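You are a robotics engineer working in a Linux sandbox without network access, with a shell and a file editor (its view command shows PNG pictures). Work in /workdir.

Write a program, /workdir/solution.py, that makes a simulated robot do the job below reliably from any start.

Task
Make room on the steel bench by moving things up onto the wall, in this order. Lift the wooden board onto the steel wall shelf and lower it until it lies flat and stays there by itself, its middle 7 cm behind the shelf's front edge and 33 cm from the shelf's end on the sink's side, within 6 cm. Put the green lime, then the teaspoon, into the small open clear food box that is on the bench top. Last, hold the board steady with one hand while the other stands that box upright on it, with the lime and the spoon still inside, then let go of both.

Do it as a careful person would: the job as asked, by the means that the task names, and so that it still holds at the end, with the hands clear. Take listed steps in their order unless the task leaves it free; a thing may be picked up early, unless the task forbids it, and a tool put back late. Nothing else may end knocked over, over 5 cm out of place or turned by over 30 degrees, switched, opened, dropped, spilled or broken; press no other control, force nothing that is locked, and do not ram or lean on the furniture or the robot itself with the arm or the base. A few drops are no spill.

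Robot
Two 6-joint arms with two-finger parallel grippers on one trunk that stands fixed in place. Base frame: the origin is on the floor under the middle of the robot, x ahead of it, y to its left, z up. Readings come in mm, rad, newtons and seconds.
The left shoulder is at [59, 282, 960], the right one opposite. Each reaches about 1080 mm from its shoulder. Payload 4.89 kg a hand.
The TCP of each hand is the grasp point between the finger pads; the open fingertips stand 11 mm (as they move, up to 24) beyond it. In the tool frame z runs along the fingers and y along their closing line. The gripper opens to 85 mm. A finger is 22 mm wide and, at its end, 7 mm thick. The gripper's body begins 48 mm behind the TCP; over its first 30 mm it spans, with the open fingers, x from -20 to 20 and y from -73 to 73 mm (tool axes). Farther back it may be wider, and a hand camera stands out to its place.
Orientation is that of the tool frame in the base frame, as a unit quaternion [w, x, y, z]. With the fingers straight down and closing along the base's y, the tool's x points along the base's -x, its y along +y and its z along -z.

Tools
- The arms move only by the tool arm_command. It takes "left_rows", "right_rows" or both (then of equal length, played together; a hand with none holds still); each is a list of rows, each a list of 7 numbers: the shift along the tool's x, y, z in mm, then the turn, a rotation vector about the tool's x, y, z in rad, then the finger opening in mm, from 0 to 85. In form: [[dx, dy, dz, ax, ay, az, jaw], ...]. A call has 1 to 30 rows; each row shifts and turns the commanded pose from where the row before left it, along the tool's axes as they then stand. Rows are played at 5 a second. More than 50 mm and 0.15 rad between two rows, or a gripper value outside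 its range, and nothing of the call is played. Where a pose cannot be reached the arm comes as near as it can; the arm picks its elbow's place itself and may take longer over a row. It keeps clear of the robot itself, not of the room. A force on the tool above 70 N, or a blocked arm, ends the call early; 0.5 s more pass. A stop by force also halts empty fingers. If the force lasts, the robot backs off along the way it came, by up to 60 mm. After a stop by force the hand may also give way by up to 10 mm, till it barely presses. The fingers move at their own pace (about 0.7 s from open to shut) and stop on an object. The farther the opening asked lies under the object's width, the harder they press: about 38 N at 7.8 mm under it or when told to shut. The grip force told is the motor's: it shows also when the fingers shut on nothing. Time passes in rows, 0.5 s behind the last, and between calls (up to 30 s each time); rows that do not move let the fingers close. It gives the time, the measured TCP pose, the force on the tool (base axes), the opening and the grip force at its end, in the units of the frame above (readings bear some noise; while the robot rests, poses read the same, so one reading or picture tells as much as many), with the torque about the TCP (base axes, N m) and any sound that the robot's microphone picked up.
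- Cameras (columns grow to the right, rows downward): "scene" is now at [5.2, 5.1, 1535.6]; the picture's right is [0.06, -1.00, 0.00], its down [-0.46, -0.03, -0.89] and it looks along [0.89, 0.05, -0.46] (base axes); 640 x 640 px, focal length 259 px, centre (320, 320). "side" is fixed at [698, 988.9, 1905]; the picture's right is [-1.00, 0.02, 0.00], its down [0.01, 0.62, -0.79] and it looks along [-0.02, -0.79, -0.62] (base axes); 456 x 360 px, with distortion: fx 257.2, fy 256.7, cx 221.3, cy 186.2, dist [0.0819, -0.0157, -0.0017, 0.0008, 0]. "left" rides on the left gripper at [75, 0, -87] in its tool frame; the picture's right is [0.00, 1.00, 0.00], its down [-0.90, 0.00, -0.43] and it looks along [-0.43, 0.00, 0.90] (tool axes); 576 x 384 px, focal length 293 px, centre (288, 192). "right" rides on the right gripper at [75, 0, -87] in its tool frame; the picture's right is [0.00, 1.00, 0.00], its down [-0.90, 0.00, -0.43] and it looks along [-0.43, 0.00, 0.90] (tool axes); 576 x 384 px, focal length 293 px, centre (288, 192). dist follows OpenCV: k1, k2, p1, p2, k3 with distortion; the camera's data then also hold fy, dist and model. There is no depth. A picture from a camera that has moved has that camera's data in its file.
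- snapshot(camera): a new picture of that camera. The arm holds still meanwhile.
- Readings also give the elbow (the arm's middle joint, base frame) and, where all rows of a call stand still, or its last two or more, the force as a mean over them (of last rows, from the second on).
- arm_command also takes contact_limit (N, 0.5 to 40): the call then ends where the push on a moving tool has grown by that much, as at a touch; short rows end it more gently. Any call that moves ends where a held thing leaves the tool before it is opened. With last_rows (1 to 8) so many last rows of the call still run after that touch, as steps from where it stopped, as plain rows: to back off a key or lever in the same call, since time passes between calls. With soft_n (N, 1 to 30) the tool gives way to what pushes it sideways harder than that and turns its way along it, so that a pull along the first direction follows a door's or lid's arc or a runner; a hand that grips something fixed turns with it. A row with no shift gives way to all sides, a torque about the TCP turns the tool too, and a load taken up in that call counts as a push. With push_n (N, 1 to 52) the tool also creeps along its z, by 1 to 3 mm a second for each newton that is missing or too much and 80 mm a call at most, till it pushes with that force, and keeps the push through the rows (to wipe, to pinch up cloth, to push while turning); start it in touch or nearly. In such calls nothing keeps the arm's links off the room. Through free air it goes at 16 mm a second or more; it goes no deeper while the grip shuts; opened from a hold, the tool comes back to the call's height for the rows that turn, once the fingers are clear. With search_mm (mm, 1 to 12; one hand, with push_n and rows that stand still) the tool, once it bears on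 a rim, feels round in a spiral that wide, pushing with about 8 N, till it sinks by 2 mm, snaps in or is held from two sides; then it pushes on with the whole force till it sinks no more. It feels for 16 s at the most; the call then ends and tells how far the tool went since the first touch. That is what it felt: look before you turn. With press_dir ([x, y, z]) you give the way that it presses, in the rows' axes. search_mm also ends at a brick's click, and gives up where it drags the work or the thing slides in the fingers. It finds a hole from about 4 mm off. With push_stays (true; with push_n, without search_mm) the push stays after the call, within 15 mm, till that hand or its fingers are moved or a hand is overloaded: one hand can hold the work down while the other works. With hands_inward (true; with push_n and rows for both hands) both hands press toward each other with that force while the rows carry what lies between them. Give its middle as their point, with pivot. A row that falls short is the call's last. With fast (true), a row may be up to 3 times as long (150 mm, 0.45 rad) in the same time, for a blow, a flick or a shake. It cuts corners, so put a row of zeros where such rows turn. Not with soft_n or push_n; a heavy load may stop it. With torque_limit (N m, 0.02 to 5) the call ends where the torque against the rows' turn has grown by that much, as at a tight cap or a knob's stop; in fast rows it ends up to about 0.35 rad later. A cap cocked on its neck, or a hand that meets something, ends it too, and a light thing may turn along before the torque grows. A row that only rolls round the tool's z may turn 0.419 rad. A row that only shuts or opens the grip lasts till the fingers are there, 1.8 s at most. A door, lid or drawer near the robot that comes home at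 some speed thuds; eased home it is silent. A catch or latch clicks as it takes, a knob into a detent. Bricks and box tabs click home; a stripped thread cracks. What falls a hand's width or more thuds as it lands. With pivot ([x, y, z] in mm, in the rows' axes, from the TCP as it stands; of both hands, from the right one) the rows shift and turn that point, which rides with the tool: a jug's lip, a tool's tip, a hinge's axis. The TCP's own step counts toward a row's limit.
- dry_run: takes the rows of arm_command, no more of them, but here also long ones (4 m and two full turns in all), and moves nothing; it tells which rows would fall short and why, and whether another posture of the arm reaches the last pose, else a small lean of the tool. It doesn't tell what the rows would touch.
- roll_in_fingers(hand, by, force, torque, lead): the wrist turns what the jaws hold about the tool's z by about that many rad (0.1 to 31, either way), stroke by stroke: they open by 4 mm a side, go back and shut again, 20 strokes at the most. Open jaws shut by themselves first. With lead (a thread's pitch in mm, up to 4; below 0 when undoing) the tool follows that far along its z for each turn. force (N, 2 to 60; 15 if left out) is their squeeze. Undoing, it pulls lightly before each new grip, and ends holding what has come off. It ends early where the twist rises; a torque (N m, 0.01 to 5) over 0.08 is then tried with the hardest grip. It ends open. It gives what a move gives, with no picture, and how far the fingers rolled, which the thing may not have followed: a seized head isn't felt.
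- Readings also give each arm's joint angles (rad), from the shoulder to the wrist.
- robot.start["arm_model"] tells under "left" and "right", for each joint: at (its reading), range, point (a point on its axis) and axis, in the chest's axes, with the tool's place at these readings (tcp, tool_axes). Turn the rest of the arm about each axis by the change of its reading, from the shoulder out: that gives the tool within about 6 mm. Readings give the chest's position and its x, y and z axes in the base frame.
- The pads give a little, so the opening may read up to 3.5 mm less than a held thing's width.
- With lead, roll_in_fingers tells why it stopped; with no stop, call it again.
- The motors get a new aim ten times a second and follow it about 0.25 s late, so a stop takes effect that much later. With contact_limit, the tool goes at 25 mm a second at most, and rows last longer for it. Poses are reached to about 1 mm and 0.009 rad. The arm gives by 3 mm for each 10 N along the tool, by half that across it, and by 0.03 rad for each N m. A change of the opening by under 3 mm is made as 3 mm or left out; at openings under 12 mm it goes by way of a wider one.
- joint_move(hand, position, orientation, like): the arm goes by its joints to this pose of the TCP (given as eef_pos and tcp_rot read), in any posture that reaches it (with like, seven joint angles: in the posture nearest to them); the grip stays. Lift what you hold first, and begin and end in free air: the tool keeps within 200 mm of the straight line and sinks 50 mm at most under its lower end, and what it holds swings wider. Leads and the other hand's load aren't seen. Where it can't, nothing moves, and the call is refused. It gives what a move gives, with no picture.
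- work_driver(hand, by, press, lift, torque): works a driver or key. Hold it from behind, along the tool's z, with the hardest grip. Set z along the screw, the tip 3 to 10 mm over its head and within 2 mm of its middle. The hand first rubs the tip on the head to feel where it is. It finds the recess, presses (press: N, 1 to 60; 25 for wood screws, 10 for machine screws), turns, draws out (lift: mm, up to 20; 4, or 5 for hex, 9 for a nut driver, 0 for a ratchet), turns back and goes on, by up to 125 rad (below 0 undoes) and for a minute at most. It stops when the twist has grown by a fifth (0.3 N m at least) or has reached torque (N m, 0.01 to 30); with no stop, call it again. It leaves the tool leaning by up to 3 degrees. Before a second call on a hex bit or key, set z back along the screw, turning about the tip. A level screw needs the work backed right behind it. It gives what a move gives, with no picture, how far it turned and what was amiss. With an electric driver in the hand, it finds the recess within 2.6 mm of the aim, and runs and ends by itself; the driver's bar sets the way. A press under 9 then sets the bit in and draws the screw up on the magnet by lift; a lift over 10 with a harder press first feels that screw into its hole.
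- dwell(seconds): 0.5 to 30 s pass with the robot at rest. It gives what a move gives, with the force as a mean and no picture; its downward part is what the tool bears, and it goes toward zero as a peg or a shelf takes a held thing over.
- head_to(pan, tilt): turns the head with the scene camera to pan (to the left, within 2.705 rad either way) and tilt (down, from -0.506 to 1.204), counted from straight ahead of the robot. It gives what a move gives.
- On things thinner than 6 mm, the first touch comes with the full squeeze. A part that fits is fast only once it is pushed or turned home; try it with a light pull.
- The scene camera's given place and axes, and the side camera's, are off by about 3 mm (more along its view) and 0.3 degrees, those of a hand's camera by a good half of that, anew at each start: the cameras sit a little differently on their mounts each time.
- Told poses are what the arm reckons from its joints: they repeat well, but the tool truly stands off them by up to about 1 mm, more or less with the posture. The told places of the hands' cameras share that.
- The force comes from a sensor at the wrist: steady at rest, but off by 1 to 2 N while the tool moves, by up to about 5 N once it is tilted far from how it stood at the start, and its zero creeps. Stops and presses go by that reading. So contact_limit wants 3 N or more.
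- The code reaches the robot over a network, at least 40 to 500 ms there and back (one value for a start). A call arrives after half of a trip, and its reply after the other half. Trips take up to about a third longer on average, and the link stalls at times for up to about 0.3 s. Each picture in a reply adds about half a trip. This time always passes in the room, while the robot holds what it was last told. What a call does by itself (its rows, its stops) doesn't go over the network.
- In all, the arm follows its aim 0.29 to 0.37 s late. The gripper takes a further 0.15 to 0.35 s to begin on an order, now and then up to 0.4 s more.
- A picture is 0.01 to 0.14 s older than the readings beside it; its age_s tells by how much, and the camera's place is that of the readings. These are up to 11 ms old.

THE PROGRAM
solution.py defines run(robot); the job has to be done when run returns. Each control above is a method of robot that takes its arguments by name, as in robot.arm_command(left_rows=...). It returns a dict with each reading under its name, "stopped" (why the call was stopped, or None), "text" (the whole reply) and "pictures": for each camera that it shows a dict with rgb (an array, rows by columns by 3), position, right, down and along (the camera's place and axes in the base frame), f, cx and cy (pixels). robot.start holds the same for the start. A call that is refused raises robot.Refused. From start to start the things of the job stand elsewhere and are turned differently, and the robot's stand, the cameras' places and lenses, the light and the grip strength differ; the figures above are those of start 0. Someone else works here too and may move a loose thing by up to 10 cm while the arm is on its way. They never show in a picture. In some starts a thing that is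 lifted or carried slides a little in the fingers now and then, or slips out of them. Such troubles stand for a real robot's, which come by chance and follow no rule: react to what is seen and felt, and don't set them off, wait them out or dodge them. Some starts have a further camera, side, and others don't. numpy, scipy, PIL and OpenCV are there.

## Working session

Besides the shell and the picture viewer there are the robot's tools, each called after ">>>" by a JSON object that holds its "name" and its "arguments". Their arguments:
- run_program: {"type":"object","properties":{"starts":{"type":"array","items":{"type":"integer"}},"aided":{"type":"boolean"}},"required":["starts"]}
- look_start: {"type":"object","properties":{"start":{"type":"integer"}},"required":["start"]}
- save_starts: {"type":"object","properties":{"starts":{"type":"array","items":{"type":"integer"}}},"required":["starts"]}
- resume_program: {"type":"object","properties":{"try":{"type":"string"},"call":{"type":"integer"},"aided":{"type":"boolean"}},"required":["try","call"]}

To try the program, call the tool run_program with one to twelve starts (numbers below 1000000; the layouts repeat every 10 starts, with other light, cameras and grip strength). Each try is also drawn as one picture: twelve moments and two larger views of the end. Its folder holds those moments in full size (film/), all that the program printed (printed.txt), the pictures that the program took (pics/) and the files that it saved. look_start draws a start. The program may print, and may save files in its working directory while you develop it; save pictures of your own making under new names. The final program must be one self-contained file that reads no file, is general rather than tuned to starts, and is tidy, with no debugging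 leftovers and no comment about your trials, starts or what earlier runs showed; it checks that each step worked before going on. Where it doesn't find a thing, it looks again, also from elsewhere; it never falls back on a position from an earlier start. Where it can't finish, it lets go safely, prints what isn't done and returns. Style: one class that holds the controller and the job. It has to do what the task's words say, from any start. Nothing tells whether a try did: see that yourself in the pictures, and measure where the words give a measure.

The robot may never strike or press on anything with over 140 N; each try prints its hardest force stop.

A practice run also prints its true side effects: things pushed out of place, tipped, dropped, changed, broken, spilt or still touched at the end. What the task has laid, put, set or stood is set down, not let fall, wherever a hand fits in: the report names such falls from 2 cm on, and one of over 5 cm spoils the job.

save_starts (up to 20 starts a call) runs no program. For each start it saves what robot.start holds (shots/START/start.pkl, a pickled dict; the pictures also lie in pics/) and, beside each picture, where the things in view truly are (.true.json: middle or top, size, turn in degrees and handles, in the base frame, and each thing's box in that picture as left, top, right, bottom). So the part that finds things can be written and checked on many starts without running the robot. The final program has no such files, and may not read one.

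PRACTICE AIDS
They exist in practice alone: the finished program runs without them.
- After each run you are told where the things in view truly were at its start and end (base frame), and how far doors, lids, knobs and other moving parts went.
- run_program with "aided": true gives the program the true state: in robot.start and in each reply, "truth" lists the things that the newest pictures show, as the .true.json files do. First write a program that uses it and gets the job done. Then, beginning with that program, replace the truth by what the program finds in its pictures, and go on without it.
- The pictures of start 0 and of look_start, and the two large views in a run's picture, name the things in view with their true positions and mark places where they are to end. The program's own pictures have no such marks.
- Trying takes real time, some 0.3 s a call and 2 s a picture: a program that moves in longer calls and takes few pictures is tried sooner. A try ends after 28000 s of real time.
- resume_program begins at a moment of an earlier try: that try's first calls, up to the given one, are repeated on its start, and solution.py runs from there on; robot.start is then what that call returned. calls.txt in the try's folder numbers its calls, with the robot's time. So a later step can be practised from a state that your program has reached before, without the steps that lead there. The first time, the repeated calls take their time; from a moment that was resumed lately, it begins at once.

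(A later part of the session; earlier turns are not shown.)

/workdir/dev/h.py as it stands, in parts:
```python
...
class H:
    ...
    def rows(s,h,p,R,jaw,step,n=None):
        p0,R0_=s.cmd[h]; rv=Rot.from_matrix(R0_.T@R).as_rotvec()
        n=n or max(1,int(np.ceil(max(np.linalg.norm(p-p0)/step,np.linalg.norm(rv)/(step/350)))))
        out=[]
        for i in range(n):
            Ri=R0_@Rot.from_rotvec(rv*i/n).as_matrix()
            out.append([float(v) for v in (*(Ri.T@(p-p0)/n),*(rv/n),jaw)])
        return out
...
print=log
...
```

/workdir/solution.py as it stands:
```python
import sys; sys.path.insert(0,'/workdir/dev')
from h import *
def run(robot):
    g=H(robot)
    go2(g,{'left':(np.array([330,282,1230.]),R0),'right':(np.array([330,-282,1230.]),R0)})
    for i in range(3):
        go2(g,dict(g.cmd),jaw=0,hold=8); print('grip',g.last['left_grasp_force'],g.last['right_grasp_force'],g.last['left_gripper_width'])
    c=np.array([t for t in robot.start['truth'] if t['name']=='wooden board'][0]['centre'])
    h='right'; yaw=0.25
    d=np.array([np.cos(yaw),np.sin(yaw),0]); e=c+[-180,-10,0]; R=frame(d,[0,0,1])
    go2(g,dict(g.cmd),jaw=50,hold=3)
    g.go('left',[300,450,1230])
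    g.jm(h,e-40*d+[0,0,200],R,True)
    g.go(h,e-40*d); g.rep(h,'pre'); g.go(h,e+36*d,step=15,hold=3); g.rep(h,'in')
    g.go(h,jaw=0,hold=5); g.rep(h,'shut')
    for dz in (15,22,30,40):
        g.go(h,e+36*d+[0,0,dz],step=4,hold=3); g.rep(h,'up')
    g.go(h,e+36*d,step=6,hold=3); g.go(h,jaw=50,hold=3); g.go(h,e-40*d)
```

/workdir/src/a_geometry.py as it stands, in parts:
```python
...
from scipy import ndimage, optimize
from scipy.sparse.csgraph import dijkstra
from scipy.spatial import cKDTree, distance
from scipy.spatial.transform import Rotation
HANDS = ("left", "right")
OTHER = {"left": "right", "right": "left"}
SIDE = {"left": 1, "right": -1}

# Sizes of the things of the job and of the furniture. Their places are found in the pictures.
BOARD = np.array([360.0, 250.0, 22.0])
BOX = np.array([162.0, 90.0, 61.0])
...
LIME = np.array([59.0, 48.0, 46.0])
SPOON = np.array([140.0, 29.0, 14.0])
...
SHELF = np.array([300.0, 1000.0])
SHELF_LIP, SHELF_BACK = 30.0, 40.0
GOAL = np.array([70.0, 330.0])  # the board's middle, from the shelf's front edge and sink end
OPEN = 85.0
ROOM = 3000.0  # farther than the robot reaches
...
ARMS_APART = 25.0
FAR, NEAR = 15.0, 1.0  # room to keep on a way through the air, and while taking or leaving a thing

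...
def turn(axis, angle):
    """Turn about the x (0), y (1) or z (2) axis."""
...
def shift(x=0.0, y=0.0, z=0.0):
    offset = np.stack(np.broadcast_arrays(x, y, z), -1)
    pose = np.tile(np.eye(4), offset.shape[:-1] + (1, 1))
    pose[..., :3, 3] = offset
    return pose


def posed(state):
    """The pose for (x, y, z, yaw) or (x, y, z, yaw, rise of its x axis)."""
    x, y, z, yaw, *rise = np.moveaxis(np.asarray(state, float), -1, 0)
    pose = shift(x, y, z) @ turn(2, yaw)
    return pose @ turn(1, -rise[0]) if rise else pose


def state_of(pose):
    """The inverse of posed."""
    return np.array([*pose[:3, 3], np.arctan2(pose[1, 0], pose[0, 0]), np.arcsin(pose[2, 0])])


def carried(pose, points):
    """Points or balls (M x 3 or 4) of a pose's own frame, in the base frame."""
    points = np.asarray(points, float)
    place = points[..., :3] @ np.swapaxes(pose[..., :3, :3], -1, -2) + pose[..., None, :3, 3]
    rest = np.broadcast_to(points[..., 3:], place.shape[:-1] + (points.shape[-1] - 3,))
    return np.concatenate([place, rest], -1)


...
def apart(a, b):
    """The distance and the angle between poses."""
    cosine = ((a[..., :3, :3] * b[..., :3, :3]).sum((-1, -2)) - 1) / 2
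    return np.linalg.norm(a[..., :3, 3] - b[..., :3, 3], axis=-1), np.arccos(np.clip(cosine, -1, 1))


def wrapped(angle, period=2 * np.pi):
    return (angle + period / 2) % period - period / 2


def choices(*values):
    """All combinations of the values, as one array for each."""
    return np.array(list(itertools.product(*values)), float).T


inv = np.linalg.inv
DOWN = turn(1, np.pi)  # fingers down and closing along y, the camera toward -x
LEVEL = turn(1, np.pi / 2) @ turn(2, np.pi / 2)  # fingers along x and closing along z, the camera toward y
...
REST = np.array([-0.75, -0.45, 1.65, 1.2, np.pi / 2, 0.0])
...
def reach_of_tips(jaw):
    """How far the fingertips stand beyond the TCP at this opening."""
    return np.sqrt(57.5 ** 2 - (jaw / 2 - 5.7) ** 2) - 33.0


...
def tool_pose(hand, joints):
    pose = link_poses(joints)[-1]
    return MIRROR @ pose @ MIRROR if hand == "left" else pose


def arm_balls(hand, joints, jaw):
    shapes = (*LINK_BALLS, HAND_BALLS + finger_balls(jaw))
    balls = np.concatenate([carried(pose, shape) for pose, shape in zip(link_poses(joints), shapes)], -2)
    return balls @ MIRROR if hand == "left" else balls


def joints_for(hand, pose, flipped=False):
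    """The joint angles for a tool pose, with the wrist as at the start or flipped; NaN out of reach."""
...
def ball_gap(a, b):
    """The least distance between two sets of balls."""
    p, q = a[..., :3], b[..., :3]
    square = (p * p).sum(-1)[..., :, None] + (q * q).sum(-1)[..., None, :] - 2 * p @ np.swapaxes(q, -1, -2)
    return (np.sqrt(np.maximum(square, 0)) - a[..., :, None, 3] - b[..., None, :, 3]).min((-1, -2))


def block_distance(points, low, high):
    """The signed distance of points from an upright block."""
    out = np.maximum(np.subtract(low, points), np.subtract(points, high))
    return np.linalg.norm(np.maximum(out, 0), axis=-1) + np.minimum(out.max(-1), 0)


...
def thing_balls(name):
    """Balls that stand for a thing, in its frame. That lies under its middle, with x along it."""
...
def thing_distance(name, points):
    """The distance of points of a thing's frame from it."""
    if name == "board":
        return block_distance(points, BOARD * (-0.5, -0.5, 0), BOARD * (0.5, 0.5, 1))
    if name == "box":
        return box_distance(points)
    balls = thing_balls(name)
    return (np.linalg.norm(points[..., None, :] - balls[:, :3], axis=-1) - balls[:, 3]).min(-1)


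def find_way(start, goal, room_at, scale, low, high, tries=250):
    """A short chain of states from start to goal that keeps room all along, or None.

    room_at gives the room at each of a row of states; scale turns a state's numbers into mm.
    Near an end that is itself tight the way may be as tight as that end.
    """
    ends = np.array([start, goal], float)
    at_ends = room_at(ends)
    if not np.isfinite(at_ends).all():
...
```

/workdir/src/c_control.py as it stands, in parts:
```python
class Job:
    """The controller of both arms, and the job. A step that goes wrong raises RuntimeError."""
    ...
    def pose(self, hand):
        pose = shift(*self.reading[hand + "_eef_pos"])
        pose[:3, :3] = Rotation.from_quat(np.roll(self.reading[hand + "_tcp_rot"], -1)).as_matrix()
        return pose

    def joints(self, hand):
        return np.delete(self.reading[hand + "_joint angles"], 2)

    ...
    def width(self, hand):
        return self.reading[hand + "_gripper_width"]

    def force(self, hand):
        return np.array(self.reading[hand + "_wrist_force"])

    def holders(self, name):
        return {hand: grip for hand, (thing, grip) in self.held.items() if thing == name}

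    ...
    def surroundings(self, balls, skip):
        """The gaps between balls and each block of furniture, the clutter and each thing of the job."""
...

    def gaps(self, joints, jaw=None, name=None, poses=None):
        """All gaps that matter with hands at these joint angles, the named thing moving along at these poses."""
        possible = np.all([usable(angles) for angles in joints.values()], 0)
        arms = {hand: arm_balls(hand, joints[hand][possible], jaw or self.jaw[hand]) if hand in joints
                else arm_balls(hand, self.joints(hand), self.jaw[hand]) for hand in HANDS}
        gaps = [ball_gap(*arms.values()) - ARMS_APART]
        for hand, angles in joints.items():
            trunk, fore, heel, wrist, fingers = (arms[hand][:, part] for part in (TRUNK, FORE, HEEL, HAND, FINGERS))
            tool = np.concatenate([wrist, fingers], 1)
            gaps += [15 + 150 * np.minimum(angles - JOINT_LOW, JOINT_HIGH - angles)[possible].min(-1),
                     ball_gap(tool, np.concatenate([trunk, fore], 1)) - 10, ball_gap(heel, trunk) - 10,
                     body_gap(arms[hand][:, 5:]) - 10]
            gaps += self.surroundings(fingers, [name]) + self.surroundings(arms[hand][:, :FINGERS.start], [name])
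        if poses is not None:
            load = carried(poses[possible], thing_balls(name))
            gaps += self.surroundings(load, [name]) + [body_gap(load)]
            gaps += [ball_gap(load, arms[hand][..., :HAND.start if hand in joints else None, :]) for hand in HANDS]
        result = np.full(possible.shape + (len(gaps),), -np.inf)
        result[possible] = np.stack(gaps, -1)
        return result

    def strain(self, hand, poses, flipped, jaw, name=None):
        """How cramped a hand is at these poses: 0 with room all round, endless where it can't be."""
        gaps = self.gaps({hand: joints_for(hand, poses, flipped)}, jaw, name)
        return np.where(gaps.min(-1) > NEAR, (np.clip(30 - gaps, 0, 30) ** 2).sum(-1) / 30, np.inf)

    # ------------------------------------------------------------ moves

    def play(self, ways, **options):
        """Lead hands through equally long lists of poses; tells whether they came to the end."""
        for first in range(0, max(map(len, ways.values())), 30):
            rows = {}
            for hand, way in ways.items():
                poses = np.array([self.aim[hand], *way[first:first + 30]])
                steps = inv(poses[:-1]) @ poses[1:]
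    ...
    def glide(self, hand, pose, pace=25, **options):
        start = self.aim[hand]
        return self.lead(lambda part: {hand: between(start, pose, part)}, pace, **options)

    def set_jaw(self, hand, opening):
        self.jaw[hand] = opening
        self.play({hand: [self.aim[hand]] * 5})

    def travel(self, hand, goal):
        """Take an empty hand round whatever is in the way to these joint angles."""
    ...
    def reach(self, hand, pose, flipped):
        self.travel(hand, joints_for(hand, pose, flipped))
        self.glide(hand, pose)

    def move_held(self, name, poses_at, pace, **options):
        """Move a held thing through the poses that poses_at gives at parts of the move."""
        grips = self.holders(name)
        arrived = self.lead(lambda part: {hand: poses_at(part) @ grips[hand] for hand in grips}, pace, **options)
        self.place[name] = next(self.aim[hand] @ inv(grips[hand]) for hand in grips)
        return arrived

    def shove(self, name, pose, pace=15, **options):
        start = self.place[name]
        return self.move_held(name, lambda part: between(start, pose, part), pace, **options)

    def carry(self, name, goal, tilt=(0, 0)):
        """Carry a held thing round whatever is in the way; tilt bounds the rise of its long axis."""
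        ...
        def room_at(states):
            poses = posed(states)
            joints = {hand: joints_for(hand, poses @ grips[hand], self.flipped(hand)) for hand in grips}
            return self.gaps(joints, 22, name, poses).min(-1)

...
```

```bash
cd /workdir; python - <<'E'
s=open('/workdir/src/c_control.py').read()
old=s[s.index("    def strain(self"):s.index("    # ------------------------------------------------------------ moves")]
new='''    def strain(self, joints, jaw, name=None):
        """How cramped hands are at these joint angles: 0 with room all round, endless where they can't be."""
        return cramp(self.gaps(joints, jaw, name))

'''
s=s.replace(old,new)
open('/workdir/src/c_control.py','w').write(s)
s=open('/workdir/src/a_geometry.py').read()
s=s.replace('''def find_way(''','''def cramp(gaps):
    return np.where(gaps.min(-1) > NEAR, (np.clip(30 - gaps, 0, 30) ** 2).sum(-1) / 30, np.inf)


def find_way(''')
open('/workdir/src/a_geometry.py','w').write(s)
E
cat > src/b_grips.py <<'E'


# ---------------------------------------------------------------- grips: tool poses in a thing's frame, with costs

SPREAD = {"board": 52.0, "lime": OPEN, "spoon": 34.0, "box": 30.0}  # the opening to take a thing with
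LOOSE = {"board": 52.0, "lime": 58.0, "spoon": 18.0, "box": 22.0}  # the opening to leave it with
WIDTHS = {"board": (17, 27), "lime": (36, 62), "spoon": (1.5, 26), "box": (-2, 12)}  # as read while it is held
ABOVE = shift(z=90)  # from where a thing on the bench is approached
BEHIND = shift(z=-65)  # from where an edge of the board is approached, in the tool's frame


def pinches(along, skew, roll, edge):
    """Pinches on the board's faces, over its front edge or its left one."""
    start = shift(-BOARD[0] / 2, along) if edge == "front" else shift(along, BOARD[1] / 2) @ turn(2, -np.pi / 2)
    return start @ turn(2, skew) @ shift(31 - 11 * np.abs(np.tan(skew)), 0, BOARD[2] / 2) @ LEVEL @ turn(2, roll)


def front_grips(best_along):
    along, skew, roll = choices(np.arange(-90, 91, 15), np.arange(-0.75, 0.76, 0.125), (0, np.pi))
    return pinches(along, skew, roll, "front"), 0.3 * np.abs(along - best_along) + 25 * skew ** 2


def side_grips():
    along, skew, roll = choices((-10, 5, 20, 35), np.arange(0.1, 0.91, 0.1), (0, np.pi))
    return pinches(along, skew, roll, "left"), 0.3 * np.abs(along - 25) + 25 * np.abs(skew - 0.5)


def lime_grips():
    yaw, lean = choices((-0.25, 0, 0.25, np.pi - 0.25, np.pi, np.pi + 0.25), (-0.6, -0.3, 0, 0.3, 0.6))
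    grips = shift(z=29) @ turn(2, yaw) @ turn(1, lean) @ DOWN
    return grips, 30 * np.abs(np.sin(yaw)) + 25 * np.abs(lean)


def spoon_grips():
    """By the neck, the fingertips just over the bench."""
    along, lean, roll, yaw = choices((-8, 8), np.arange(-0.6, 0.61, 0.15), (-0.2, 0, 0.2), (0, np.pi))
    grips = turn(0, roll) @ turn(1, lean) @ turn(2, yaw) @ DOWN
    tips = carried(grips, [(x, y, reach_of_tips(SPREAD["spoon"])) for x in (-11, 11) for y in (-22, 22)])
    grips = shift(along, 0, 1 - tips[..., 2].min(-1)) @ grips @ shift(z=0)
    grips[:, :2, 3] -= tips[..., :2].mean(-2)
    return grips, 40 * np.abs(lean + 0.1) + 150 * np.abs(roll) + 0.5 * np.abs(along - 8)


def box_grips():
    """On a long wall, one finger inside, the hand leaning along that wall."""
    wall, along, lean, roll = choices((0, np.pi), (-36, -18, 0, 18, 36), np.arange(-1, 1.01, 0.2), (0, np.pi))
    grips = turn(2, wall) @ shift(along, BOX[1] / 2 - 4, BOX[2] - 6) @ turn(1, lean) @ turn(2, roll) @ DOWN
    return grips, 0.3 * np.abs(along + 15 * np.sin(-lean)) + 15 * np.abs(lean)
E
cat > src/e_job.py <<'E'

    # ------------------------------------------------------------ taking and leaving

    def close(self, hand, name):
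        self.set_jaw(hand, 0.0)
        self.held[hand] = name, inv(self.place[name]) @ self.aim[hand]
        self.check_hold(name)

    def check_hold(self, name):
        for hand in self.holders(name):
            if not WIDTHS[name][0] < self.width(hand) < WIDTHS[name][1]:
                raise RuntimeError(f"the {hand} hand doesn't hold the {name}")

    def release(self, hand):
        """Open the fingers and draw them clear of what they held."""
        name, _ = self.held.pop(hand)
        self.set_jaw(hand, LOOSE[name])
        self.withdraw(hand, name)

    def withdraw(self, hand, name):
        start = self.aim[hand]
        ways = np.array([start @ BEHIND] if name == "board" else
                        [ABOVE @ start, start @ BEHIND, shift(z=40) @ start @ BEHIND, shift(z=45) @ start])
        strain = self.strain({hand: joints_for(hand, ways, self.flipped(hand))}, self.jaw[hand], name)
        self.glide(hand, ways[np.argmin(strain + 10 * np.arange(len(ways)))], 20)

    def rest(self, *hands):
        for hand in hands:
            self.travel(hand, REST)

    def visit(self, hand, poses, flipped, jaw, name=None):
        """The strain of coming down to these tool poses."""
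        return sum(self.strain({hand: joints_for(hand, step @ poses, flipped)}, jaw, name)
                   for step in (np.eye(4), shift(z=40)))

    def plan(self, name, grips, grip_costs, goals, goal_costs, hands=HANDS):
        """The cost, hand, wrist posture, grip and goal of the easiest way to move a thing."""
        best = (np.inf, None, None, None, None)
        for hand, flipped in itertools.product(hands, (False, True)):
            poses = self.place[name] @ grips
            taking = grip_costs + 25 * flipped + self.visit(hand, poses, flipped, SPREAD[name])
            taking += self.strain({hand: joints_for(hand, ABOVE @ poses, flipped)}, SPREAD[name])
            few = np.argsort(taking)[:min(np.isfinite(taking).sum(), 6000 // len(goals))]
            if len(few) and taking[few[0]] < best[0]:
                leaving = self.visit(hand, goals[:, None] @ grips[few], flipped, LOOSE[name], name)
                total = taking[few] + goal_costs[:, None] + leaving
                goal, grip = np.unravel_index(total.argmin(), total.shape)
                if total[goal, grip] < best[0]:
                    best = total[goal, grip], hand, flipped, grips[few[grip]], goals[goal]
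        return best

    def take(self, name, planner):
        """Pick a thing up as the planner says, planning anew when it turns out to lie elsewhere."""
        for _ in range(4):
            cost, hand, flipped, grip, goal = planner()
            if not np.isfinite(cost):
                raise RuntimeError(f"no hand can take the {name} where it has to go")
            if OTHER[hand] not in self.held:
                self.rest(OTHER[hand])
            self.set_jaw(hand, SPREAD[name])
            expected = self.place[name]
            self.reach(hand, ABOVE @ expected @ grip, flipped)
            self.look_again(name, hand)
            if np.hypot(*(apart(expected, self.place[name]) * np.array([1, 60]))) < 12:
                break
        else:
            raise RuntimeError(f"the {name} doesn't stay where it is seen")
        pose = self.place[name] @ grip
        self.glide(hand, shift(z=55) @ pose)
        if not self.glide(hand, shift(z=6 * (name == "spoon")) @ pose, 12, contact_limit=10):
            self.withdraw(hand, name)
            raise RuntimeError(f"the fingers met something on their way to the {name}")
        if name == "spoon":
            self.feel_bench(hand)
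        self.close(hand, name)
        self.shove(name, shift(z=25) @ self.place[name], 8)
        self.check_hold(name)
        return hand, goal

    def feel_bench(self, hand):
        """Lower the open fingers until they are just over the bench."""
        free = self.force(hand)[2]
        self.glide(hand, shift(z=-14) @ self.aim[hand], 1.2, contact_limit=3)
        pressed = max(self.force(hand)[2] - free, 0)
        self.glide(hand, shift(z=1.5 + 0.1 * pressed) @ self.aim[hand])

    def set_down(self, name, goal, reserve=0.0):
        """Carry a held thing to its goal, and lower it by the reserve farther until it bears."""
        tilt = sorted((state_of(self.place[name])[4], state_of(goal)[4]))
        self.carry(name, shift(z=25 if reserve else BOX[2]) @ goal, tilt)
        self.check_hold(name)
        self.shove(name, shift(z=8) @ goal, 8, contact_limit=6) and \
            self.shove(name, shift(z=-reserve) @ goal, 2, contact_limit=3)

    # ------------------------------------------------------------ the board

    def board_goal(self):
        return self.shelf @ shift(*GOAL)

    def plan_pinch(self, hand, grips, costs, stops, partner=None):
        """The grip and wrist posture that suit all these poses of the board, beside the partner's joint angles."""
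        poses = stops[:, None] @ grips
        poses = np.concatenate([poses, poses[[0, -1]] @ BEHIND])
        totals = []
        for flipped in (False, True):
            joints = {hand: joints_for(hand, poses, flipped)}
            if partner is not None:
                joints[OTHER[hand]] = np.broadcast_to(partner[[*range(len(stops)), 0, -1], None], joints[hand].shape)
            totals.append(costs + self.strain(joints, SPREAD["board"], "board").sum(0))
        flipped, best = np.unravel_index(np.argmin(totals), (2, len(grips)))
        if not np.isfinite(totals[flipped][best]):
            raise RuntimeError(f"the {hand} hand can't get at the board")
        return grips[best], bool(flipped)

    def pinch(self, hand, grip, flipped, look=True):
        self.set_jaw(hand, SPREAD["board"])
        expected = self.place["board"]
        self.reach(hand, expected @ grip @ BEHIND, flipped)
        if look:
            self.look_again("board", hand)
            if np.hypot(*(apart(expected, self.place["board"]) * np.array([1, 180]))) > 15:
                raise RuntimeError("the board has been moved")
        pose = self.place["board"] @ grip
        self.glide(hand, pose @ BEHIND)
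        if not self.glide(hand, pose, 12, contact_limit=10):
            self.withdraw(hand, "board")
            raise RuntimeError("the fingers met something on their way to the board")
        self.close(hand, "board")

    def lift_board(self):
        """One hand tips the board up so that the other can get under its side; both lift it to the shelf."""
        def tipped(flat, part):
            return flat @ shift(BOARD[0] / 2) @ turn(1, TIP * part) @ shift(-BOARD[0] / 2)

        goal = self.board_goal()
        before = goal @ shift(-GOAL[0] - BOARD[0] / 2 - 25, 0, 30)
        resting = goal @ shift(-GOAL[0] - 55)
        stops = np.array([self.place["board"], tipped(self.place["board"], 1), before, resting, goal])
        front, front_flipped = self.plan_pinch("right", *front_grips(-70), stops)
        partner = joints_for("right", stops[1:4] @ front, front_flipped)
        side, side_flipped = self.plan_pinch("left", *side_grips(), stops[1:4], partner)

        self.pinch("right", front, front_flipped)
        flat = self.place["board"]
        if not self.move_held("board", lambda part: tipped(flat, part), 14):
            raise RuntimeError("the board could not be tipped up")
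        self.check_hold("board")
        self.pinch("left", side, side_flipped, look=False)
        self.shove("board", shift(-15, 0, 35) @ self.place["board"], 10)
        self.check_hold("board")
        self.carry("board", before, (-TIP, 0.3))
        self.check_hold("board")
        self.shove("board", shift(z=25) @ resting, 20)
        self.shove("board", shift(z=-12) @ resting, 2, contact_limit=4)
        self.release("left")
        self.slide_board("right")

    def slide_board(self, hand):
        """With the board's far end on the shelf, bring it to its goal and lower the held front edge."""
        def raised(pose, height):
            return pose @ shift(BOARD[0] / 2) @ turn(1, height / BOARD[0]) @ shift(-BOARD[0] / 2)

        goal = self.board_goal()
        self.shove("board", raised(goal, 6), 15)
        self.shove("board", goal, 2, contact_limit=4)
        self.release(hand)

    # ------------------------------------------------------------ the lime, the spoon and the box

    def places_in_box(self, name):
        """Poses in which to let go of the lime or the spoon, and their costs."""
        if name == "lime":
            along, yaw, lean = choices((-24, -12, 12, 24), np.pi / 2 * np.array([-1.15, -1, -0.85, 0.85, 1, 1.15]),
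                                       (0, 8))
            poses = shift(along, 0, 3 + lean) @ turn(2, yaw)
            return self.place["box"] @ poses, 24 - np.abs(along) + 2 * lean
        end, yaw, slope, along, across, height = choices(
            (0, np.pi), (-0.2, 0, 0.2), (0.25, 0.4, 0.55, 0.7), (45, 60), (-10, 0, 10), (4, 10, 16))
        poses = self.place["box"] @ turn(2, end) @ shift(along, across, height) @ turn(2, yaw) @ turn(1, slope) \
            @ shift(-SPOON[0] / 2, 0, -5)
        gaps = np.stack(self.surroundings(carried(poses, thing_balls("spoon")), ["spoon"]), -1)
        costs = 2 * (poses[:, 2, 3] - self.place["box"][2, 3]) + 4 * np.clip(6 - gaps[:, len(self.blocks):], 0, 6).sum(-1)
        costs[gaps.min(-1) < -1] = np.inf
        few = np.argsort(costs)[:80]
        return poses[few], costs[few]

    def plan_put(self, name):
        return self.plan(name, *(lime_grips() if name == "lime" else spoon_grips()), *self.places_in_box(name))

    def put_in_box(self, name):
        hand, goal = self.take(name, lambda: self.plan_put(name))
        self.set_down(name, goal)
        self.release(hand)

    def plan_stand(self):
        x, y, yaw = choices((-85, -60, -35), (-35, 0, 35), np.arange(-np.pi, np.pi, np.pi / 8))
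        goals = self.place["board"] @ shift(x, y, BOARD[2]) @ turn(2, yaw)
        return self.plan("box", *box_grips(), goals, 0.4 * np.abs(x + 35) + 0.2 * np.abs(y) + 10 * np.abs(np.sin(yaw)))

    def handy(self, box, things):
        """Whether these things can be put in, and the box then be lifted to the board, from this place."""
        kept, self.place["box"] = self.place["box"], box
        easy = self.plan_stand()[0] < EASY and all(self.plan_put(name)[0] < 2 * EASY for name in things)
        self.place["box"] = kept
        return easy

    def fetch_box(self, things):
        """Stand the box on a free part of the bench between the arms."""
        x, y, yaw = choices(np.arange(130, 340, 40), np.arange(-240, 241, 40), np.arange(-np.pi / 2, 1.5, np.pi / 6))
        front = self.shelf @ shift(*self.bench)
        spots = front @ shift(x, y - front[1, 3]) @ turn(2, yaw)
        gaps = np.stack(self.surroundings(carried(spots, thing_balls("box")), ["box"])[len(self.blocks):], -1)
        costs = 2 * np.clip(90 - gaps.min(-1), 0, None) + np.hypot(spots[:, 0, 3] - 520, spots[:, 1, 3]) / 2 \
            + 30 * np.abs(yaw - 0.5)
        spot = next((spots[k] for k in np.argsort(costs)[:12] if self.handy(spots[k], things)), spots[costs.argmin()])
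        goals = np.array([spot, spot @ turn(2, np.pi)])
        hand, goal = self.take("box", lambda: self.plan("box", *box_grips(), goals, np.zeros(2)))
        self.set_down("box", goal, 12)
        self.release(hand)

    def stand_box(self):
        cost, carrier, flipped, grip, goal = self.plan_stand()
        if not np.isfinite(cost):
            raise RuntimeError("no hand can lift the box to the board")
        steadier = OTHER[carrier]
        partner = joints_for(carrier, goal @ grip, flipped)[None]
        board = self.place["board"]
        self.rest(carrier)
        self.pinch(steadier, *self.plan_pinch(steadier, *front_grips(70 * SIDE[steadier]), board[None], partner))
        _, goal = self.take("box", lambda: self.plan_stand((carrier,)))
        self.set_down("box", goal, 12)
        self.release(carrier)
        self.release(steadier)

    # ------------------------------------------------------------ the job

    def run(self):
        self.rest(*HANDS)
        self.survey()
        self.lift_board()
        self.rest(*HANDS)
        if not self.handy(self.place["box"], ("lime", "spoon")):
            self.fetch_box(("lime", "spoon"))
        self.put_in_box("lime")
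        self.look_again("lime", None)
        self.put_in_box("spoon")
        self.look_again("spoon", None)
        self.stand_box()
        self.rest(*HANDS)


def run(robot):
    Job(robot).run()
E
python - <<'E'
s=open('/workdir/src/e_job.py').read()
s=s.replace("def plan_stand(self):","def plan_stand(self, hands=HANDS):").replace("""        return self.plan("box", *box_grips(), goals, 0.4 * np.abs(x + 35) + 0.2 * np.abs(y) + 10 * np.abs(np.sin(yaw)))""","""        costs = 0.4 * np.abs(x + 35) + 0.2 * np.abs(y) + 10 * np.abs(np.sin(yaw))
        return self.plan("box", *box_grips(), goals, costs, hands)""")
open('/workdir/src/e_job.py','w').write(s)
s=open('/workdir/src/b_grips.py').read()
s=s.replace("ABOVE = shift","TIP = 0.62  # how far the board is tipped up for the second hand\nEASY = 170.0  # the most that a comfortable plan costs\nABOVE = shift")
open('/workdir/src/b_grips.py','w').write(s)
E
cat > src/d_look.py <<'E'

    # ------------------------------------------------------------ looking

    def furnish(self):
        """Set the blocks that stand for the wall, the shelf, its brackets and load, and the bench."""
        depth, length = SHELF
        self.blocks = [((depth - 10, -ROOM, -ROOM), (ROOM, ROOM, ROOM)),
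                       ((0, 0, -SHELF_LIP), (depth, length, 0)),
                       ((0.4 * depth, 0, -0.6 * depth), (depth, length, 0)),
                       ((20, GOAL[1] + 290, 0), (depth, length, 130)),
                       ((self.bench[0], -ROOM, -ROOM), (ROOM, ROOM, self.bench[2]))]
E
cat > dev/aided.py <<'E'


# ======== dev only
import time as _time, traceback as _tb
_LOG = []
def log(*a):
    _LOG.append(' '.join(str(np.round(x, 2)) if isinstance(x, (np.ndarray, float)) else str(x) for x in a))
    open('log.txt', 'w').write('\n'.join(_LOG) + '\n')
np.set_printoptions(suppress=True, linewidth=200)
TRUE = {'board': 'wooden board', 'lime': 'lime', 'box': 'food box', 'spoon': 'teaspoon'}
SIZE = {'board': BOARD, 'lime': LIME, 'box': BOX, 'spoon': SPOON}

def true_clutter(sx, sy):
    g = np.stack(np.meshgrid(np.arange(sx - 100, sx + 300, 10.), np.arange(sy - 800, sy + 600, 10.), np.arange(905, 1300, 10.), indexing='ij'), -1).reshape(-1, 3)
    def cyl(x, y, r, z0, z1): return (np.hypot(g[:, 0] - sx - x, g[:, 1] - sy - y) < r) & (g[:, 2] > z0) & (g[:, 2] < z1)
    m = cyl(48, 450, 88, 900, 1050) | cyl(48, 450, 74, 1050, 1282) | cyl(48, 345, 15, 1110, 1240) | cyl(48, 370, 15, 1110, 1240) | cyl(72, 70, 65, 900, 985) | cyl(75, 125, 25, 985, 1069) | cyl(178, -100, 22, 900, 1080) | cyl(150, -330, 70, 900, 920)
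    return g[m]

class Traced(Job):
    def state(self, hand):
        r = self.reading
        return f"{hand} p{np.round(r[hand+'_eef_pos'])} q{self.joints(hand).round(2)} F{r[hand+'_wrist_force']} M{r[hand+'_moment']} w{r[hand+'_gripper_width']} g{r[hand+'_grasp_force']}"
    def play(self, ways, **o):
        ok = super().play(ways, **o)
        snd = [l for l in self.reading.get('text', '').split('\n') if 'sound' in l.lower() or 'hear' in l.lower()]
        log(f"   t{self.reading['clock']} n{max(map(len, ways.values()))} {'' if ok else 'SHORT'} {self.reading['stopped'] or ''} {snd or ''}", ' | '.join(self.state(h) for h in ways))
        return ok
    def plan(self, name, *a, **k):
        t = _time.process_time(); b = super().plan(name, *a, **k)
        log(' plan', name, float(b[0]), b[1], b[2], *(() if b[3] is None else ('grip', b[3][:3, 3], 'z', b[3][:3, 2], 'x', b[3][:3, 0], 'goal', state_of(b[4]))), 'cpu', _time.process_time() - t)
        return b
    def plan_pinch(self, hand, *a, **k):
        g, f = super().plan_pinch(hand, *a, **k); log(' pinch', hand, f, g[:3, 3], 'z', g[:3, 2], 'x', g[:3, 0]); return g, f
    def swing(self, hand, a, b):
        ok = super().swing(hand, a, b)
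        if not ok: log(' SWING MISSED', a, b, self.joints(hand))
        return ok
def _traced(n):
    f = getattr(Job, n)
    def g(self, *a, **k):
        log(n, *[x if isinstance(x, str) else state_of(x) for x in a if isinstance(x, str) or getattr(x, 'shape', 0) == (4, 4)])
        return f(self, *a, **k)
    setattr(Traced, n, g)
for _n in 'lift_board slide_board put_in_box fetch_box stand_box release close carry set_down take pinch feel_bench'.split():
    if hasattr(Job, _n): _traced(_n)

class Aided(Traced):
    def truth(self, name, cams):
        for c in cams:
            self.reading = self.robot.snapshot(camera=c)
            for t in self.reading.get('truth', []):
                if t['name'] == TRUE[name]: return t
    def adopt(self, name, t):
        yaw = np.radians(t['yaw'])
        if name != 'spoon':
            ref = state_of(self.place[name])[3] if name in self.place else 0
            yaw = ref + wrapped(yaw - ref, np.pi)
        self.place[name] = posed([*t['centre'][:2], t['foot_top_z'][0], yaw])
        log(' truth', name, t['centre'], t['yaw'], t['tilt'], t['foot_top_z'])
    def survey(self):
        T = {t['name']: t for t in self.robot.start['truth']}
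        for c in ('scene', 'left', 'right'):
            T.update({t['name']: t for t in self.robot.snapshot(camera=c).get('truth', [])})
        x, y, z = T['wall shelf top']['top']
        self.shelf = shift(x - 146, y - 500, z); self.bench = np.array([-300, -100, -510.]); self.furnish()
        self.clutter = cKDTree(true_clutter(x - 146, y))
        for n in TRUE: self.adopt(n, T[TRUE[n]])
    def look_again(self, name, hand):
        t = self.truth(name, ([hand] if hand else []) + ['scene', 'left', 'right'])
        if t: self.adopt(name, t)
        else: log('not seen', name)

def run(robot):
    try: DEV(robot).run()
    except Exception:
        log(_tb.format_exc()); print(_tb.format_exc()[-300:])
E
cat > dev/build.py <<'E'
import sys,glob
mode=sys.argv[1]
s=''.join(open(f).read() for f in sorted(glob.glob('/workdir/src/*.py')))
if mode!='final': s+=open('/workdir/dev/aided.py').read()+f'\nDEV = {mode}\n'
open(sys.argv[2] if len(sys.argv)>2 else '/workdir/solution.py','w').write(s)
E
cat > dev/fake.py <<'E'
"""Kinematic stand-in for the robot, to try the planners offline."""
import sys,pickle,os,subprocess,time
os.chdir('/workdir'); subprocess.run([sys.executable,'dev/build.py','Aided','/tmp/fk.py'])
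exec(open('/tmp/fk.py').read())
class Fake:
    class Refused(Exception): pass
    def __init__(s,n,jitter=None):
        d=pickle.load(open(f'/workdir/shots/{n}/start.pkl','rb')); s.r={k:v for k,v in d.items() if k!='pictures'}
        s.truth=list(pickle.load(open(f'/workdir/runs/006_start{100+n%10}/data.pkl','rb'))['truth'].values())
        s.r['truth']=s.truth; s.start=dict(s.r); s.q={h:np.delete(d[h+'_joint angles'],2) for h in HANDS}; s.T={h:tool_pose(h,s.q[h]) for h in HANDS}; s.job=None
    def arm_command(s,contact_limit=None,**rows):
        for k,R in rows.items():
            h=k.split('_')[0]; assert len(R)<=30
            for r in R:
                assert np.linalg.norm(r[:3])<=50 and np.linalg.norm(r[3:6])<=0.15,r
                st=shift(*r[:3]); st[:3,:3]=Rotation.from_rotvec(r[3:6]).as_matrix(); s.T[h]=s.T[h]@st
                c=[joints_for(h,s.T[h],f) for f in (False,True)]; q=min(c,key=lambda q:np.nan_to_num(np.abs(q-s.q[h]).max(),nan=9))
                if not np.abs(q-s.q[h]).max()<0.45: log('JUMP',h,q,s.q[h])
                s.q[h]=q
            s.r[h+'_eef_pos']=s.T[h][:3,3].round(1).tolist(); s.r[h+'_tcp_rot']=np.roll(Rotation.from_matrix(s.T[h][:3,:3]).as_quat(),1).round(4).tolist()
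            s.r[h+'_joint angles']=np.insert(s.q[h],2,0).tolist(); s.r[h+'_gripper_width']=r[6]
        s.r['clock']=round(s.r['clock']+0.2*len(R)+0.7,1)
        return dict(s.r)
    def snapshot(s,camera): return dict(s.r)
class Off(Aided):
    def check_hold(s,n): pass
    def look_again(s,n,h): pass
    def survey(s):
        super().survey()
        if SEED:
            rng=np.random.default_rng(SEED)
            for n in ('lime','spoon','box'):
                for _ in range(50):
                    p=shift(*rng.uniform(-70,70,2))@s.place[n]@turn(2,rng.uniform(-3,3))
                    g=np.array(s.surroundings(carried(p,thing_balls(n)),[n])[len(s.blocks):])
                    loc=(inv(s.shelf)@p)[:2,3]
                    if g.min()>25 and loc[0]>-230 and -50<loc[1]<1030: s.place[n]=p; break
if __name__=='__main__':
    os.makedirs('/tmp/fake',exist_ok=True); os.chdir('/tmp/fake')
    SEED=int(os.environ.get('SEED',0))
    for n in map(int,sys.argv[1:]):
        _LOG.clear(); t=time.time(); r=Fake(n); j=Off(r)
        try: j.run(); res='ok'
        except RuntimeError as e: res='FAIL '+str(e)
        os.replace('log.txt',f'log{n}.txt')
        print(n,res,'clock',r.r['clock'],'cpu',round(time.time()-t,1),'fetch' if 'fetch_box' in _LOG else '', 'jumps',sum('JUMP' in l for l in _LOG),'missed',sum('MISSED' in l for l in _LOG),flush=True)
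E
python dev/fake.py 0 1 2; grep -v "^   t" /tmp/fake/log0.txt | cut -c1-220
```

```text
0 FAIL the right arm found no way clock 9.5 cpu 10.1  jumps 0 missed 0
1 FAIL the right arm found no way clock 9.5 cpu 10.4  jumps 0 missed 0
2 FAIL no hand can lift the box to the board clock 242.9 cpu 49.6 fetch jumps 0 missed 0
 truth board [660.0, -167.0, 911.0] 180.0 0 [900.0, 922.0]
 truth lime [663.0, -390.0, 923.0] -137.0 0 [900.0, 946.0]
 truth box [675.0, 69.0, 930.0] -30.0 0 [900.0, 961.0]
 truth spoon [651.0, 523.0, 907.0] -11.0 0 [900.0, 914.0]
lift_board
 pinch right True [-150.61  -78.69   11.  ] z [ 0.99 -0.12  0.  ] x [ 0.12  0.99 -0.  ]
 pinch left False [  3.25 105.63  11.  ] z [ 0.56 -0.83  0.  ] x [-0.83 -0.56  0.  ]
pinch right [-150.61  -78.69   11.      1.45   -0.  ]
```

```bash
cd /workdir; grep -v "^   t" /tmp/fake/log2.txt | cut -c1-200; cat > /tmp/t.py <<'E'
import sys; sys.argv=['x']; __name__='x'
exec(open('/workdir/dev/fake.py').read()); SEED=0
os.chdir('/tmp/fake')
for n in (0,1):
    j=Off(Fake(n)); j.rest(*HANDS); j.survey()
    try: j.pinch=lambda h,g,f,**k: (_ for _ in ()).throw(KeyError((h,g,f))); j.lift_board()
    except KeyError as e: h,g,f=e.args[0]
    goal=joints_for(h,j.place['board']@g@BEHIND,f); print(j.joints(h),goal)
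    L=np.linspace(j.joints(h),goal,12); G=j.gaps({h:L}); print(G.min(-1).round(),G.argmin(-1))
E
python /tmp/t.py
```

```text
 truth board [360.0, -117.0, 911.0] 180.0 0 [900.0, 922.0]
 truth lime [547.0, -421.0, 923.0] -88.0 0 [900.0, 946.0]
 truth box [332.0, 157.0, 930.0] 75.0 0 [900.0, 961.0]
 truth spoon [406.0, 460.0, 907.0] -75.0 0 [900.0, 914.0]
lift_board
 pinch right True [-155.18  -20.23   11.  ] z [0.93 0.37 0.  ] x [ 0.37 -0.93  0.  ]
 pinch left True [  3.25 105.63  11.  ] z [ 0.56 -0.83  0.  ] x [-0.83 -0.56  0.  ]
pinch right [-155.18  -20.23   11.     -1.2     0.  ]
close right board
pinch left [  3.25 105.63  11.    -2.54   0.  ]
close left board
carry board [ 345. -100. 1440.    0.    0.]
release left
slide_board right
release right
 plan box inf None None cpu 0.88
fetch_box
 plan box 29.86 right False grip [ 0. 41. 55.] z [-0.56  0.   -0.83] x [-0.83  0.    0.56] goal [ 585.   -100.   1432.     -3.14   -0.  ] cpu 1.19
 plan lime 53.69 right False grip [ 0.  0. 29.] z [-0.  0. -1.] x [ 1. -0. -0.] goal [470.39 -34.   903.    -1.05   0.  ] cpu 2.19
 plan spoon 112.48 left False grip [-11.49   0.    25.76] z [ 0.15  0.   -0.99] x [ 0.99 -0.    0.15] goal [465.56 -36.79 926.65  -2.62  -0.4 ] cpu 8.66
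take box
 plan box 17.88 left False grip [ -0. -41.  55.] z [-0.  0. -1.] x [ 1. -0. -0.] goal [460.   -40.   900.     0.52   0.  ] cpu 1.08
close left box
set_down box [460.   -40.   900.     0.52   0.  ]
carry box [460.   -40.   925.     0.52   0.  ]
release left
put_in_box lime
take lime
 plan lime 95.15 left False grip [ 0.  0. 29.] z [ 0.56  0.   -0.83] x [-0.83  0.   -0.56] goal [449.61 -46.   899.     2.09   0.  ] cpu 2.11
close left lime
set_down lime [449.61 -46.   899.     2.09   0.  ]
carry lime [449.61 -46.   960.     2.09   0.  ]
release left
put_in_box spoon
take spoon
 plan spoon 174.95 left False grip [ 4.51  0.   25.76] z [ 0.15  0.   -0.99] x [-0.99  0.   -0.15] goal [462.81 -38.38 945.27   0.52  -0.7 ] cpu 7.62
feel_bench left
close left spoon
set_down spoon [462.81 -38.38 945.27   0.52  -0.7 ]
carry spoon [ 462.81  -38.38 1006.27    0.52   -0.7 ]
release left
stand_box
 plan box inf None None cpu 0.96
[-0.75058649 -0.4503691   1.65076426  1.20053541  1.57094401 -0.0005865 ] [ 0.42488295  0.18969587  2.5883265   1.20722604 -2.12067928 -1.57079633]
[ 72.  74.  80.  87.  94. 101. 106.  95.  82.  33. -11.  41.] [ 4  4  4  4  4  4  4  1  1 10 10 10]
[-0.74907499 -0.44980486  1.65021195  1.20054713  1.57094423  0.000925  ] [ 1.41474578  0.114879    2.69948085  1.24356352 -2.86054211 -1.57079633]
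[ 45.  52.  68.  91. 117. 113.  99.  81.  66.  25. -14.  21.] [20 20 20 20 20  1  1 20 20 10 10  1]
```

```bash
cd /workdir; python - <<'E'
s=open('/workdir/src/a_geometry.py').read()
s=s[:s.index("def find_way(")]+'''def find_way(start, goal, room_at, scale, low, high, tries=300):
    """A short chain of states from start to goal that keeps room all along, or None.

    room_at gives the room at each of a row of states; scale turns a state's numbers into mm.
    A tree grows from either end till they meet. Near a tight end the way may be as tight as that end.
    """
    ends = np.array([start, goal], float)
    at_ends = room_at(ends)
    if not np.isfinite(at_ends).all():
        return None
    random = np.random.default_rng(0)

    def length(a, b):
        return np.linalg.norm((b - a) * scale, axis=-1)

    def toward(a, b):
        """b, or the state some way short of the first cramped one on the line from a."""
        line = np.linspace(a, b, int(length(a, b) / 20) + 3)
        allowed = (at_ends - 2 + 0.08 * length(line[:, None], ends)).min(1)
        cramped = np.flatnonzero(room_at(line) < np.minimum(allowed, wanted))
        return line[max(cramped[0] - 3, 0)] if len(cramped) else b

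    trees, target = ([[ends[0]]], [[ends[1]]]), ends[1]
    for count in range(tries):
        wanted = FAR * (1 - 0.75 * count / tries)
        for tree in trees[::-1] if count % 2 else trees:
            chain = tree[np.argmin(length(np.array([chain[-1] for chain in tree]), target))]
            target = toward(chain[-1], target)
            tree.append(chain + [target])
        if np.array_equal(trees[0][-1][-1], trees[1][-1][-1]):
            break
        middle = ends[0] + np.clip(random.uniform(-0.3, 1.3), 0, 1) * (ends[1] - ends[0])
        target = np.clip(middle + random.normal(size=len(scale)) * random.uniform(20, 90 + count) / scale, low, high)
    else:
        return None

    way = trees[0][-1][:-1] + trees[1][-1][::-1]
    for count in range(12):
        for k in range(len(way) - 2, 0, -1):
            before, corner, after = way[k - 1:k + 2]
            inner = corner + random.uniform(0.1, 0.6) * (random.dirichlet((1, 1)) @ np.array([before, after]) - corner)
            if toward(before, after) is after:
                del way[k]
            elif toward(before, inner) is inner and toward(inner, after) is after:
                way[k] = inner
    return way
'''
s=s.replace("from scipy.sparse.csgraph import dijkstra\n","").replace("cKDTree, distance","cKDTree").replace("FAR, NEAR = 15.0","FAR, NEAR = 30.0")
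s=s.replace("    for count in range(12):\n        for k in range(len(way)","    for _ in range(8):\n        for k in range(len(way)")
open('/workdir/src/a_geometry.py','w').write(s)
s=open('/workdir/src/c_control.py').read()
s=s.replace('''        """How cramped hands are at these joint angles: 0 with room all round, endless where they can't be."""
        return cramp(self.gaps(joints, jaw, name))''','''        """How cramped hands are at these joint angles: 0 with room all round, endless where they can't be."""
        gaps = self.gaps(joints, jaw, name, idle=REST)
        return np.where(gaps.min(-1) > NEAR, (np.clip(FAR - gaps, 0, FAR) ** 2).sum(-1) / FAR, np.inf)''')
s=s.replace("def gaps(self, joints, jaw=None, name=None, poses=None):","def gaps(self, joints, jaw=None, name=None, poses=None, idle=None):")
s=s.replace('''        """All gaps that matter with hands at these joint angles, the named thing moving along at these poses."""
''','''        """All gaps that matter with hands at these joint angles, the named thing moving along at these poses.

        The other arm counts as it stands or, when it is empty, at the idle joint angles.
        """
''')
s=s.replace('''        arms = {hand: arm_balls(hand, joints[hand][possible], jaw or self.jaw[hand]) if hand in joints
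                else arm_balls(hand, self.joints(hand), self.jaw[hand]) for hand in HANDS}
''','''        arms = {hand: arm_balls(hand, angles[possible], jaw or self.jaw[hand]) for hand, angles in joints.items()}
        for hand in set(HANDS) - set(joints):
            arms[hand] = arm_balls(hand, self.joints(hand) if idle is None or hand in self.held else idle, OPEN)
''')
open('/workdir/src/c_control.py','w').write(s)
s=open('/workdir/src/a_geometry.py').read()
a=s.index("def cramp("); b=s.index("def find_way(")
open('/workdir/src/a_geometry.py','w').write(s[:a]+s[b:])
s=open('/workdir/src/e_job.py').read()
s=s.replace("6000 // len","2500 // len")
s=s.replace('''            self.shove(name, shift(z=-reserve) @ goal, 2, contact_limit=3)
''','''            self.shove(name, shift(z=-reserve) @ goal, 2, contact_limit=3)
        self.place[name] = goal
''')
open('/workdir/src/e_job.py','w').write(s)
E
(python dev/fake.py 0 1 2 3 4 5 6 7 8 9) 
```

```text
0 FAIL no hand can lift the box to the board clock 269.8 cpu 43.7 fetch jumps 0 missed 0
1 FAIL there is no way to carry the box clock 315.0 cpu 89.7 fetch jumps 0 missed 0
2 ok clock 341.1 cpu 74.5 fetch jumps 2 missed 0
3 FAIL there is no way to carry the box clock 290.7 cpu 84.4  jumps 0 missed 0
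4 FAIL the right arm found no way clock 256.6 cpu 51.9  jumps 0 missed 0
5 FAIL there is no way to carry the box clock 306.0 cpu 95.0 fetch jumps 0 missed 0
6 ok clock 343.4 cpu 57.7 fetch jumps 0 missed 0
Still running in the background as job /tmp/bash_jobs.1000/52e48c89becb (pid 2072).
```

```bash
cd /workdir; kill -- -$(cat /tmp/bash_jobs.1000/52e48c89becb/pid); python - <<'E'
s=open('/workdir/src/a_geometry.py').read()
s=s.replace('''    out = np.maximum(np.subtract(low, points), np.subtract(points, high))
    return np.linalg.norm(np.maximum(out, 0), axis=-1) + np.minimum(out.max(-1), 0)
''','''    out = np.array([np.maximum(a - points[..., k], points[..., k] - b) for k, (a, b) in enumerate(zip(low, high))])
    return np.sqrt((np.maximum(out, 0) ** 2).sum(0)) + np.minimum(out.max(0), 0)
''')
s=s.replace('''    balls = thing_balls(name)
    return (np.linalg.norm(points[..., None, :] - balls[:, :3], axis=-1) - balls[:, 3]).min(-1)
''','''    x, y, z = np.moveaxis(points, -1, 0)
    if name == "lime":
        return np.sqrt((x - np.clip(x, -6, 6)) ** 2 + y ** 2 + (z - LIME[2] / 2) ** 2) - LIME[2] / 2
    handle = np.sqrt((x - np.clip(x, -66, 30)) ** 2 + y ** 2 + (z - 6) ** 2) - 4
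    return np.minimum(handle, np.sqrt((x - np.clip(x, 40, 56)) ** 2 + y ** 2 + z ** 2) - SPOON[1] / 2)
''')
s=s.replace('''    p, q = a[..., :3], b[..., :3]
    square = (p * p).sum(-1)[..., :, None] + (q * q).sum(-1)[..., None, :] - 2 * p @ np.swapaxes(q, -1, -2)
    return (np.sqrt(np.maximum(square, 0)) - a[..., :, None, 3] - b[..., None, :, 3]).min((-1, -2))
''','''    a, b = np.moveaxis(a, -1, 0).astype("f4")[..., :, None], np.moveaxis(b, -1, 0).astype("f4")[..., None, :]
    return (np.sqrt((a[0] - b[0]) ** 2 + (a[1] - b[1]) ** 2 + (a[2] - b[2]) ** 2) - a[3] - b[3]).min((-1, -2))
''')
open('/workdir/src/a_geometry.py','w').write(s)
E
cat > /tmp/t.py <<'E'
import sys; sys.argv=['x']; __name__='x'
exec(open('/workdir/dev/fake.py').read()); SEED=0
os.chdir('/tmp/fake')
import cProfile,pstats
j=Off(Fake(6))
cProfile.run('j.run()','/tmp/prof'); pstats.Stats('/tmp/prof').sort_stats('cumtime').print_stats(22)
E
OMP_NUM_THREADS=1 python /tmp/t.py | cut -c1-130 | tail -28
```

```text
   Ordered by: cumulative time
   List reduced from 335 to 22 due to restriction <22>

   ncalls  tottime  percall  cumtime  percall filename:lineno(function)
        1    0.000    0.000   53.283   53.283 {built-in method builtins.exec}
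        1    0.000    0.000   53.283   53.283 <string>:1(<module>)
        1    0.000    0.000   53.283   53.283 <string>:758(run)
     37/5    0.001    0.000   48.105    9.621 <string>:814(g)
     2204    0.876    0.000   45.606    0.021 <string>:390(gaps)
       22    0.204    0.009   35.354    1.607 <string>:242(find_way)
     1837    0.149    0.000   34.401    0.019 <string>:257(toward)
     5404    8.650    0.002   25.003    0.005 <string>:379(surroundings)
        5    0.001    0.000   19.331    3.866 <string>:488(carry)
      862    0.051    0.000   18.183    0.021 <string>:492(room_at)
        4    0.001    0.000   17.764    4.441 <string>:606(set_down)
       17    0.002    0.000   17.651    1.038 <string>:457(travel)
      997    0.023    0.000   15.868    0.016 <string>:460(<lambda>)
        1    0.000    0.000   15.850   15.850 <string>:742(stand_box)
        1    0.001    0.001   15.227   15.227 <string>:728(fetch_box)
      345    0.051    0.000   12.899    0.037 <string>:415(strain)
       18    0.001    0.000   12.631    0.702 <string>:802(plan)
       18    0.078    0.004   12.577    0.699 <string>:555(plan)
        7    0.000    0.000   12.207    1.744 <string>:473(reach)
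        4    0.002    0.000   10.497    2.624 <string>:571(take)
      131    0.002    0.000    9.950    0.076 <string>:550(visit)
      131    0.004    0.000    9.924    0.076 {built-in method builtins.sum}
```

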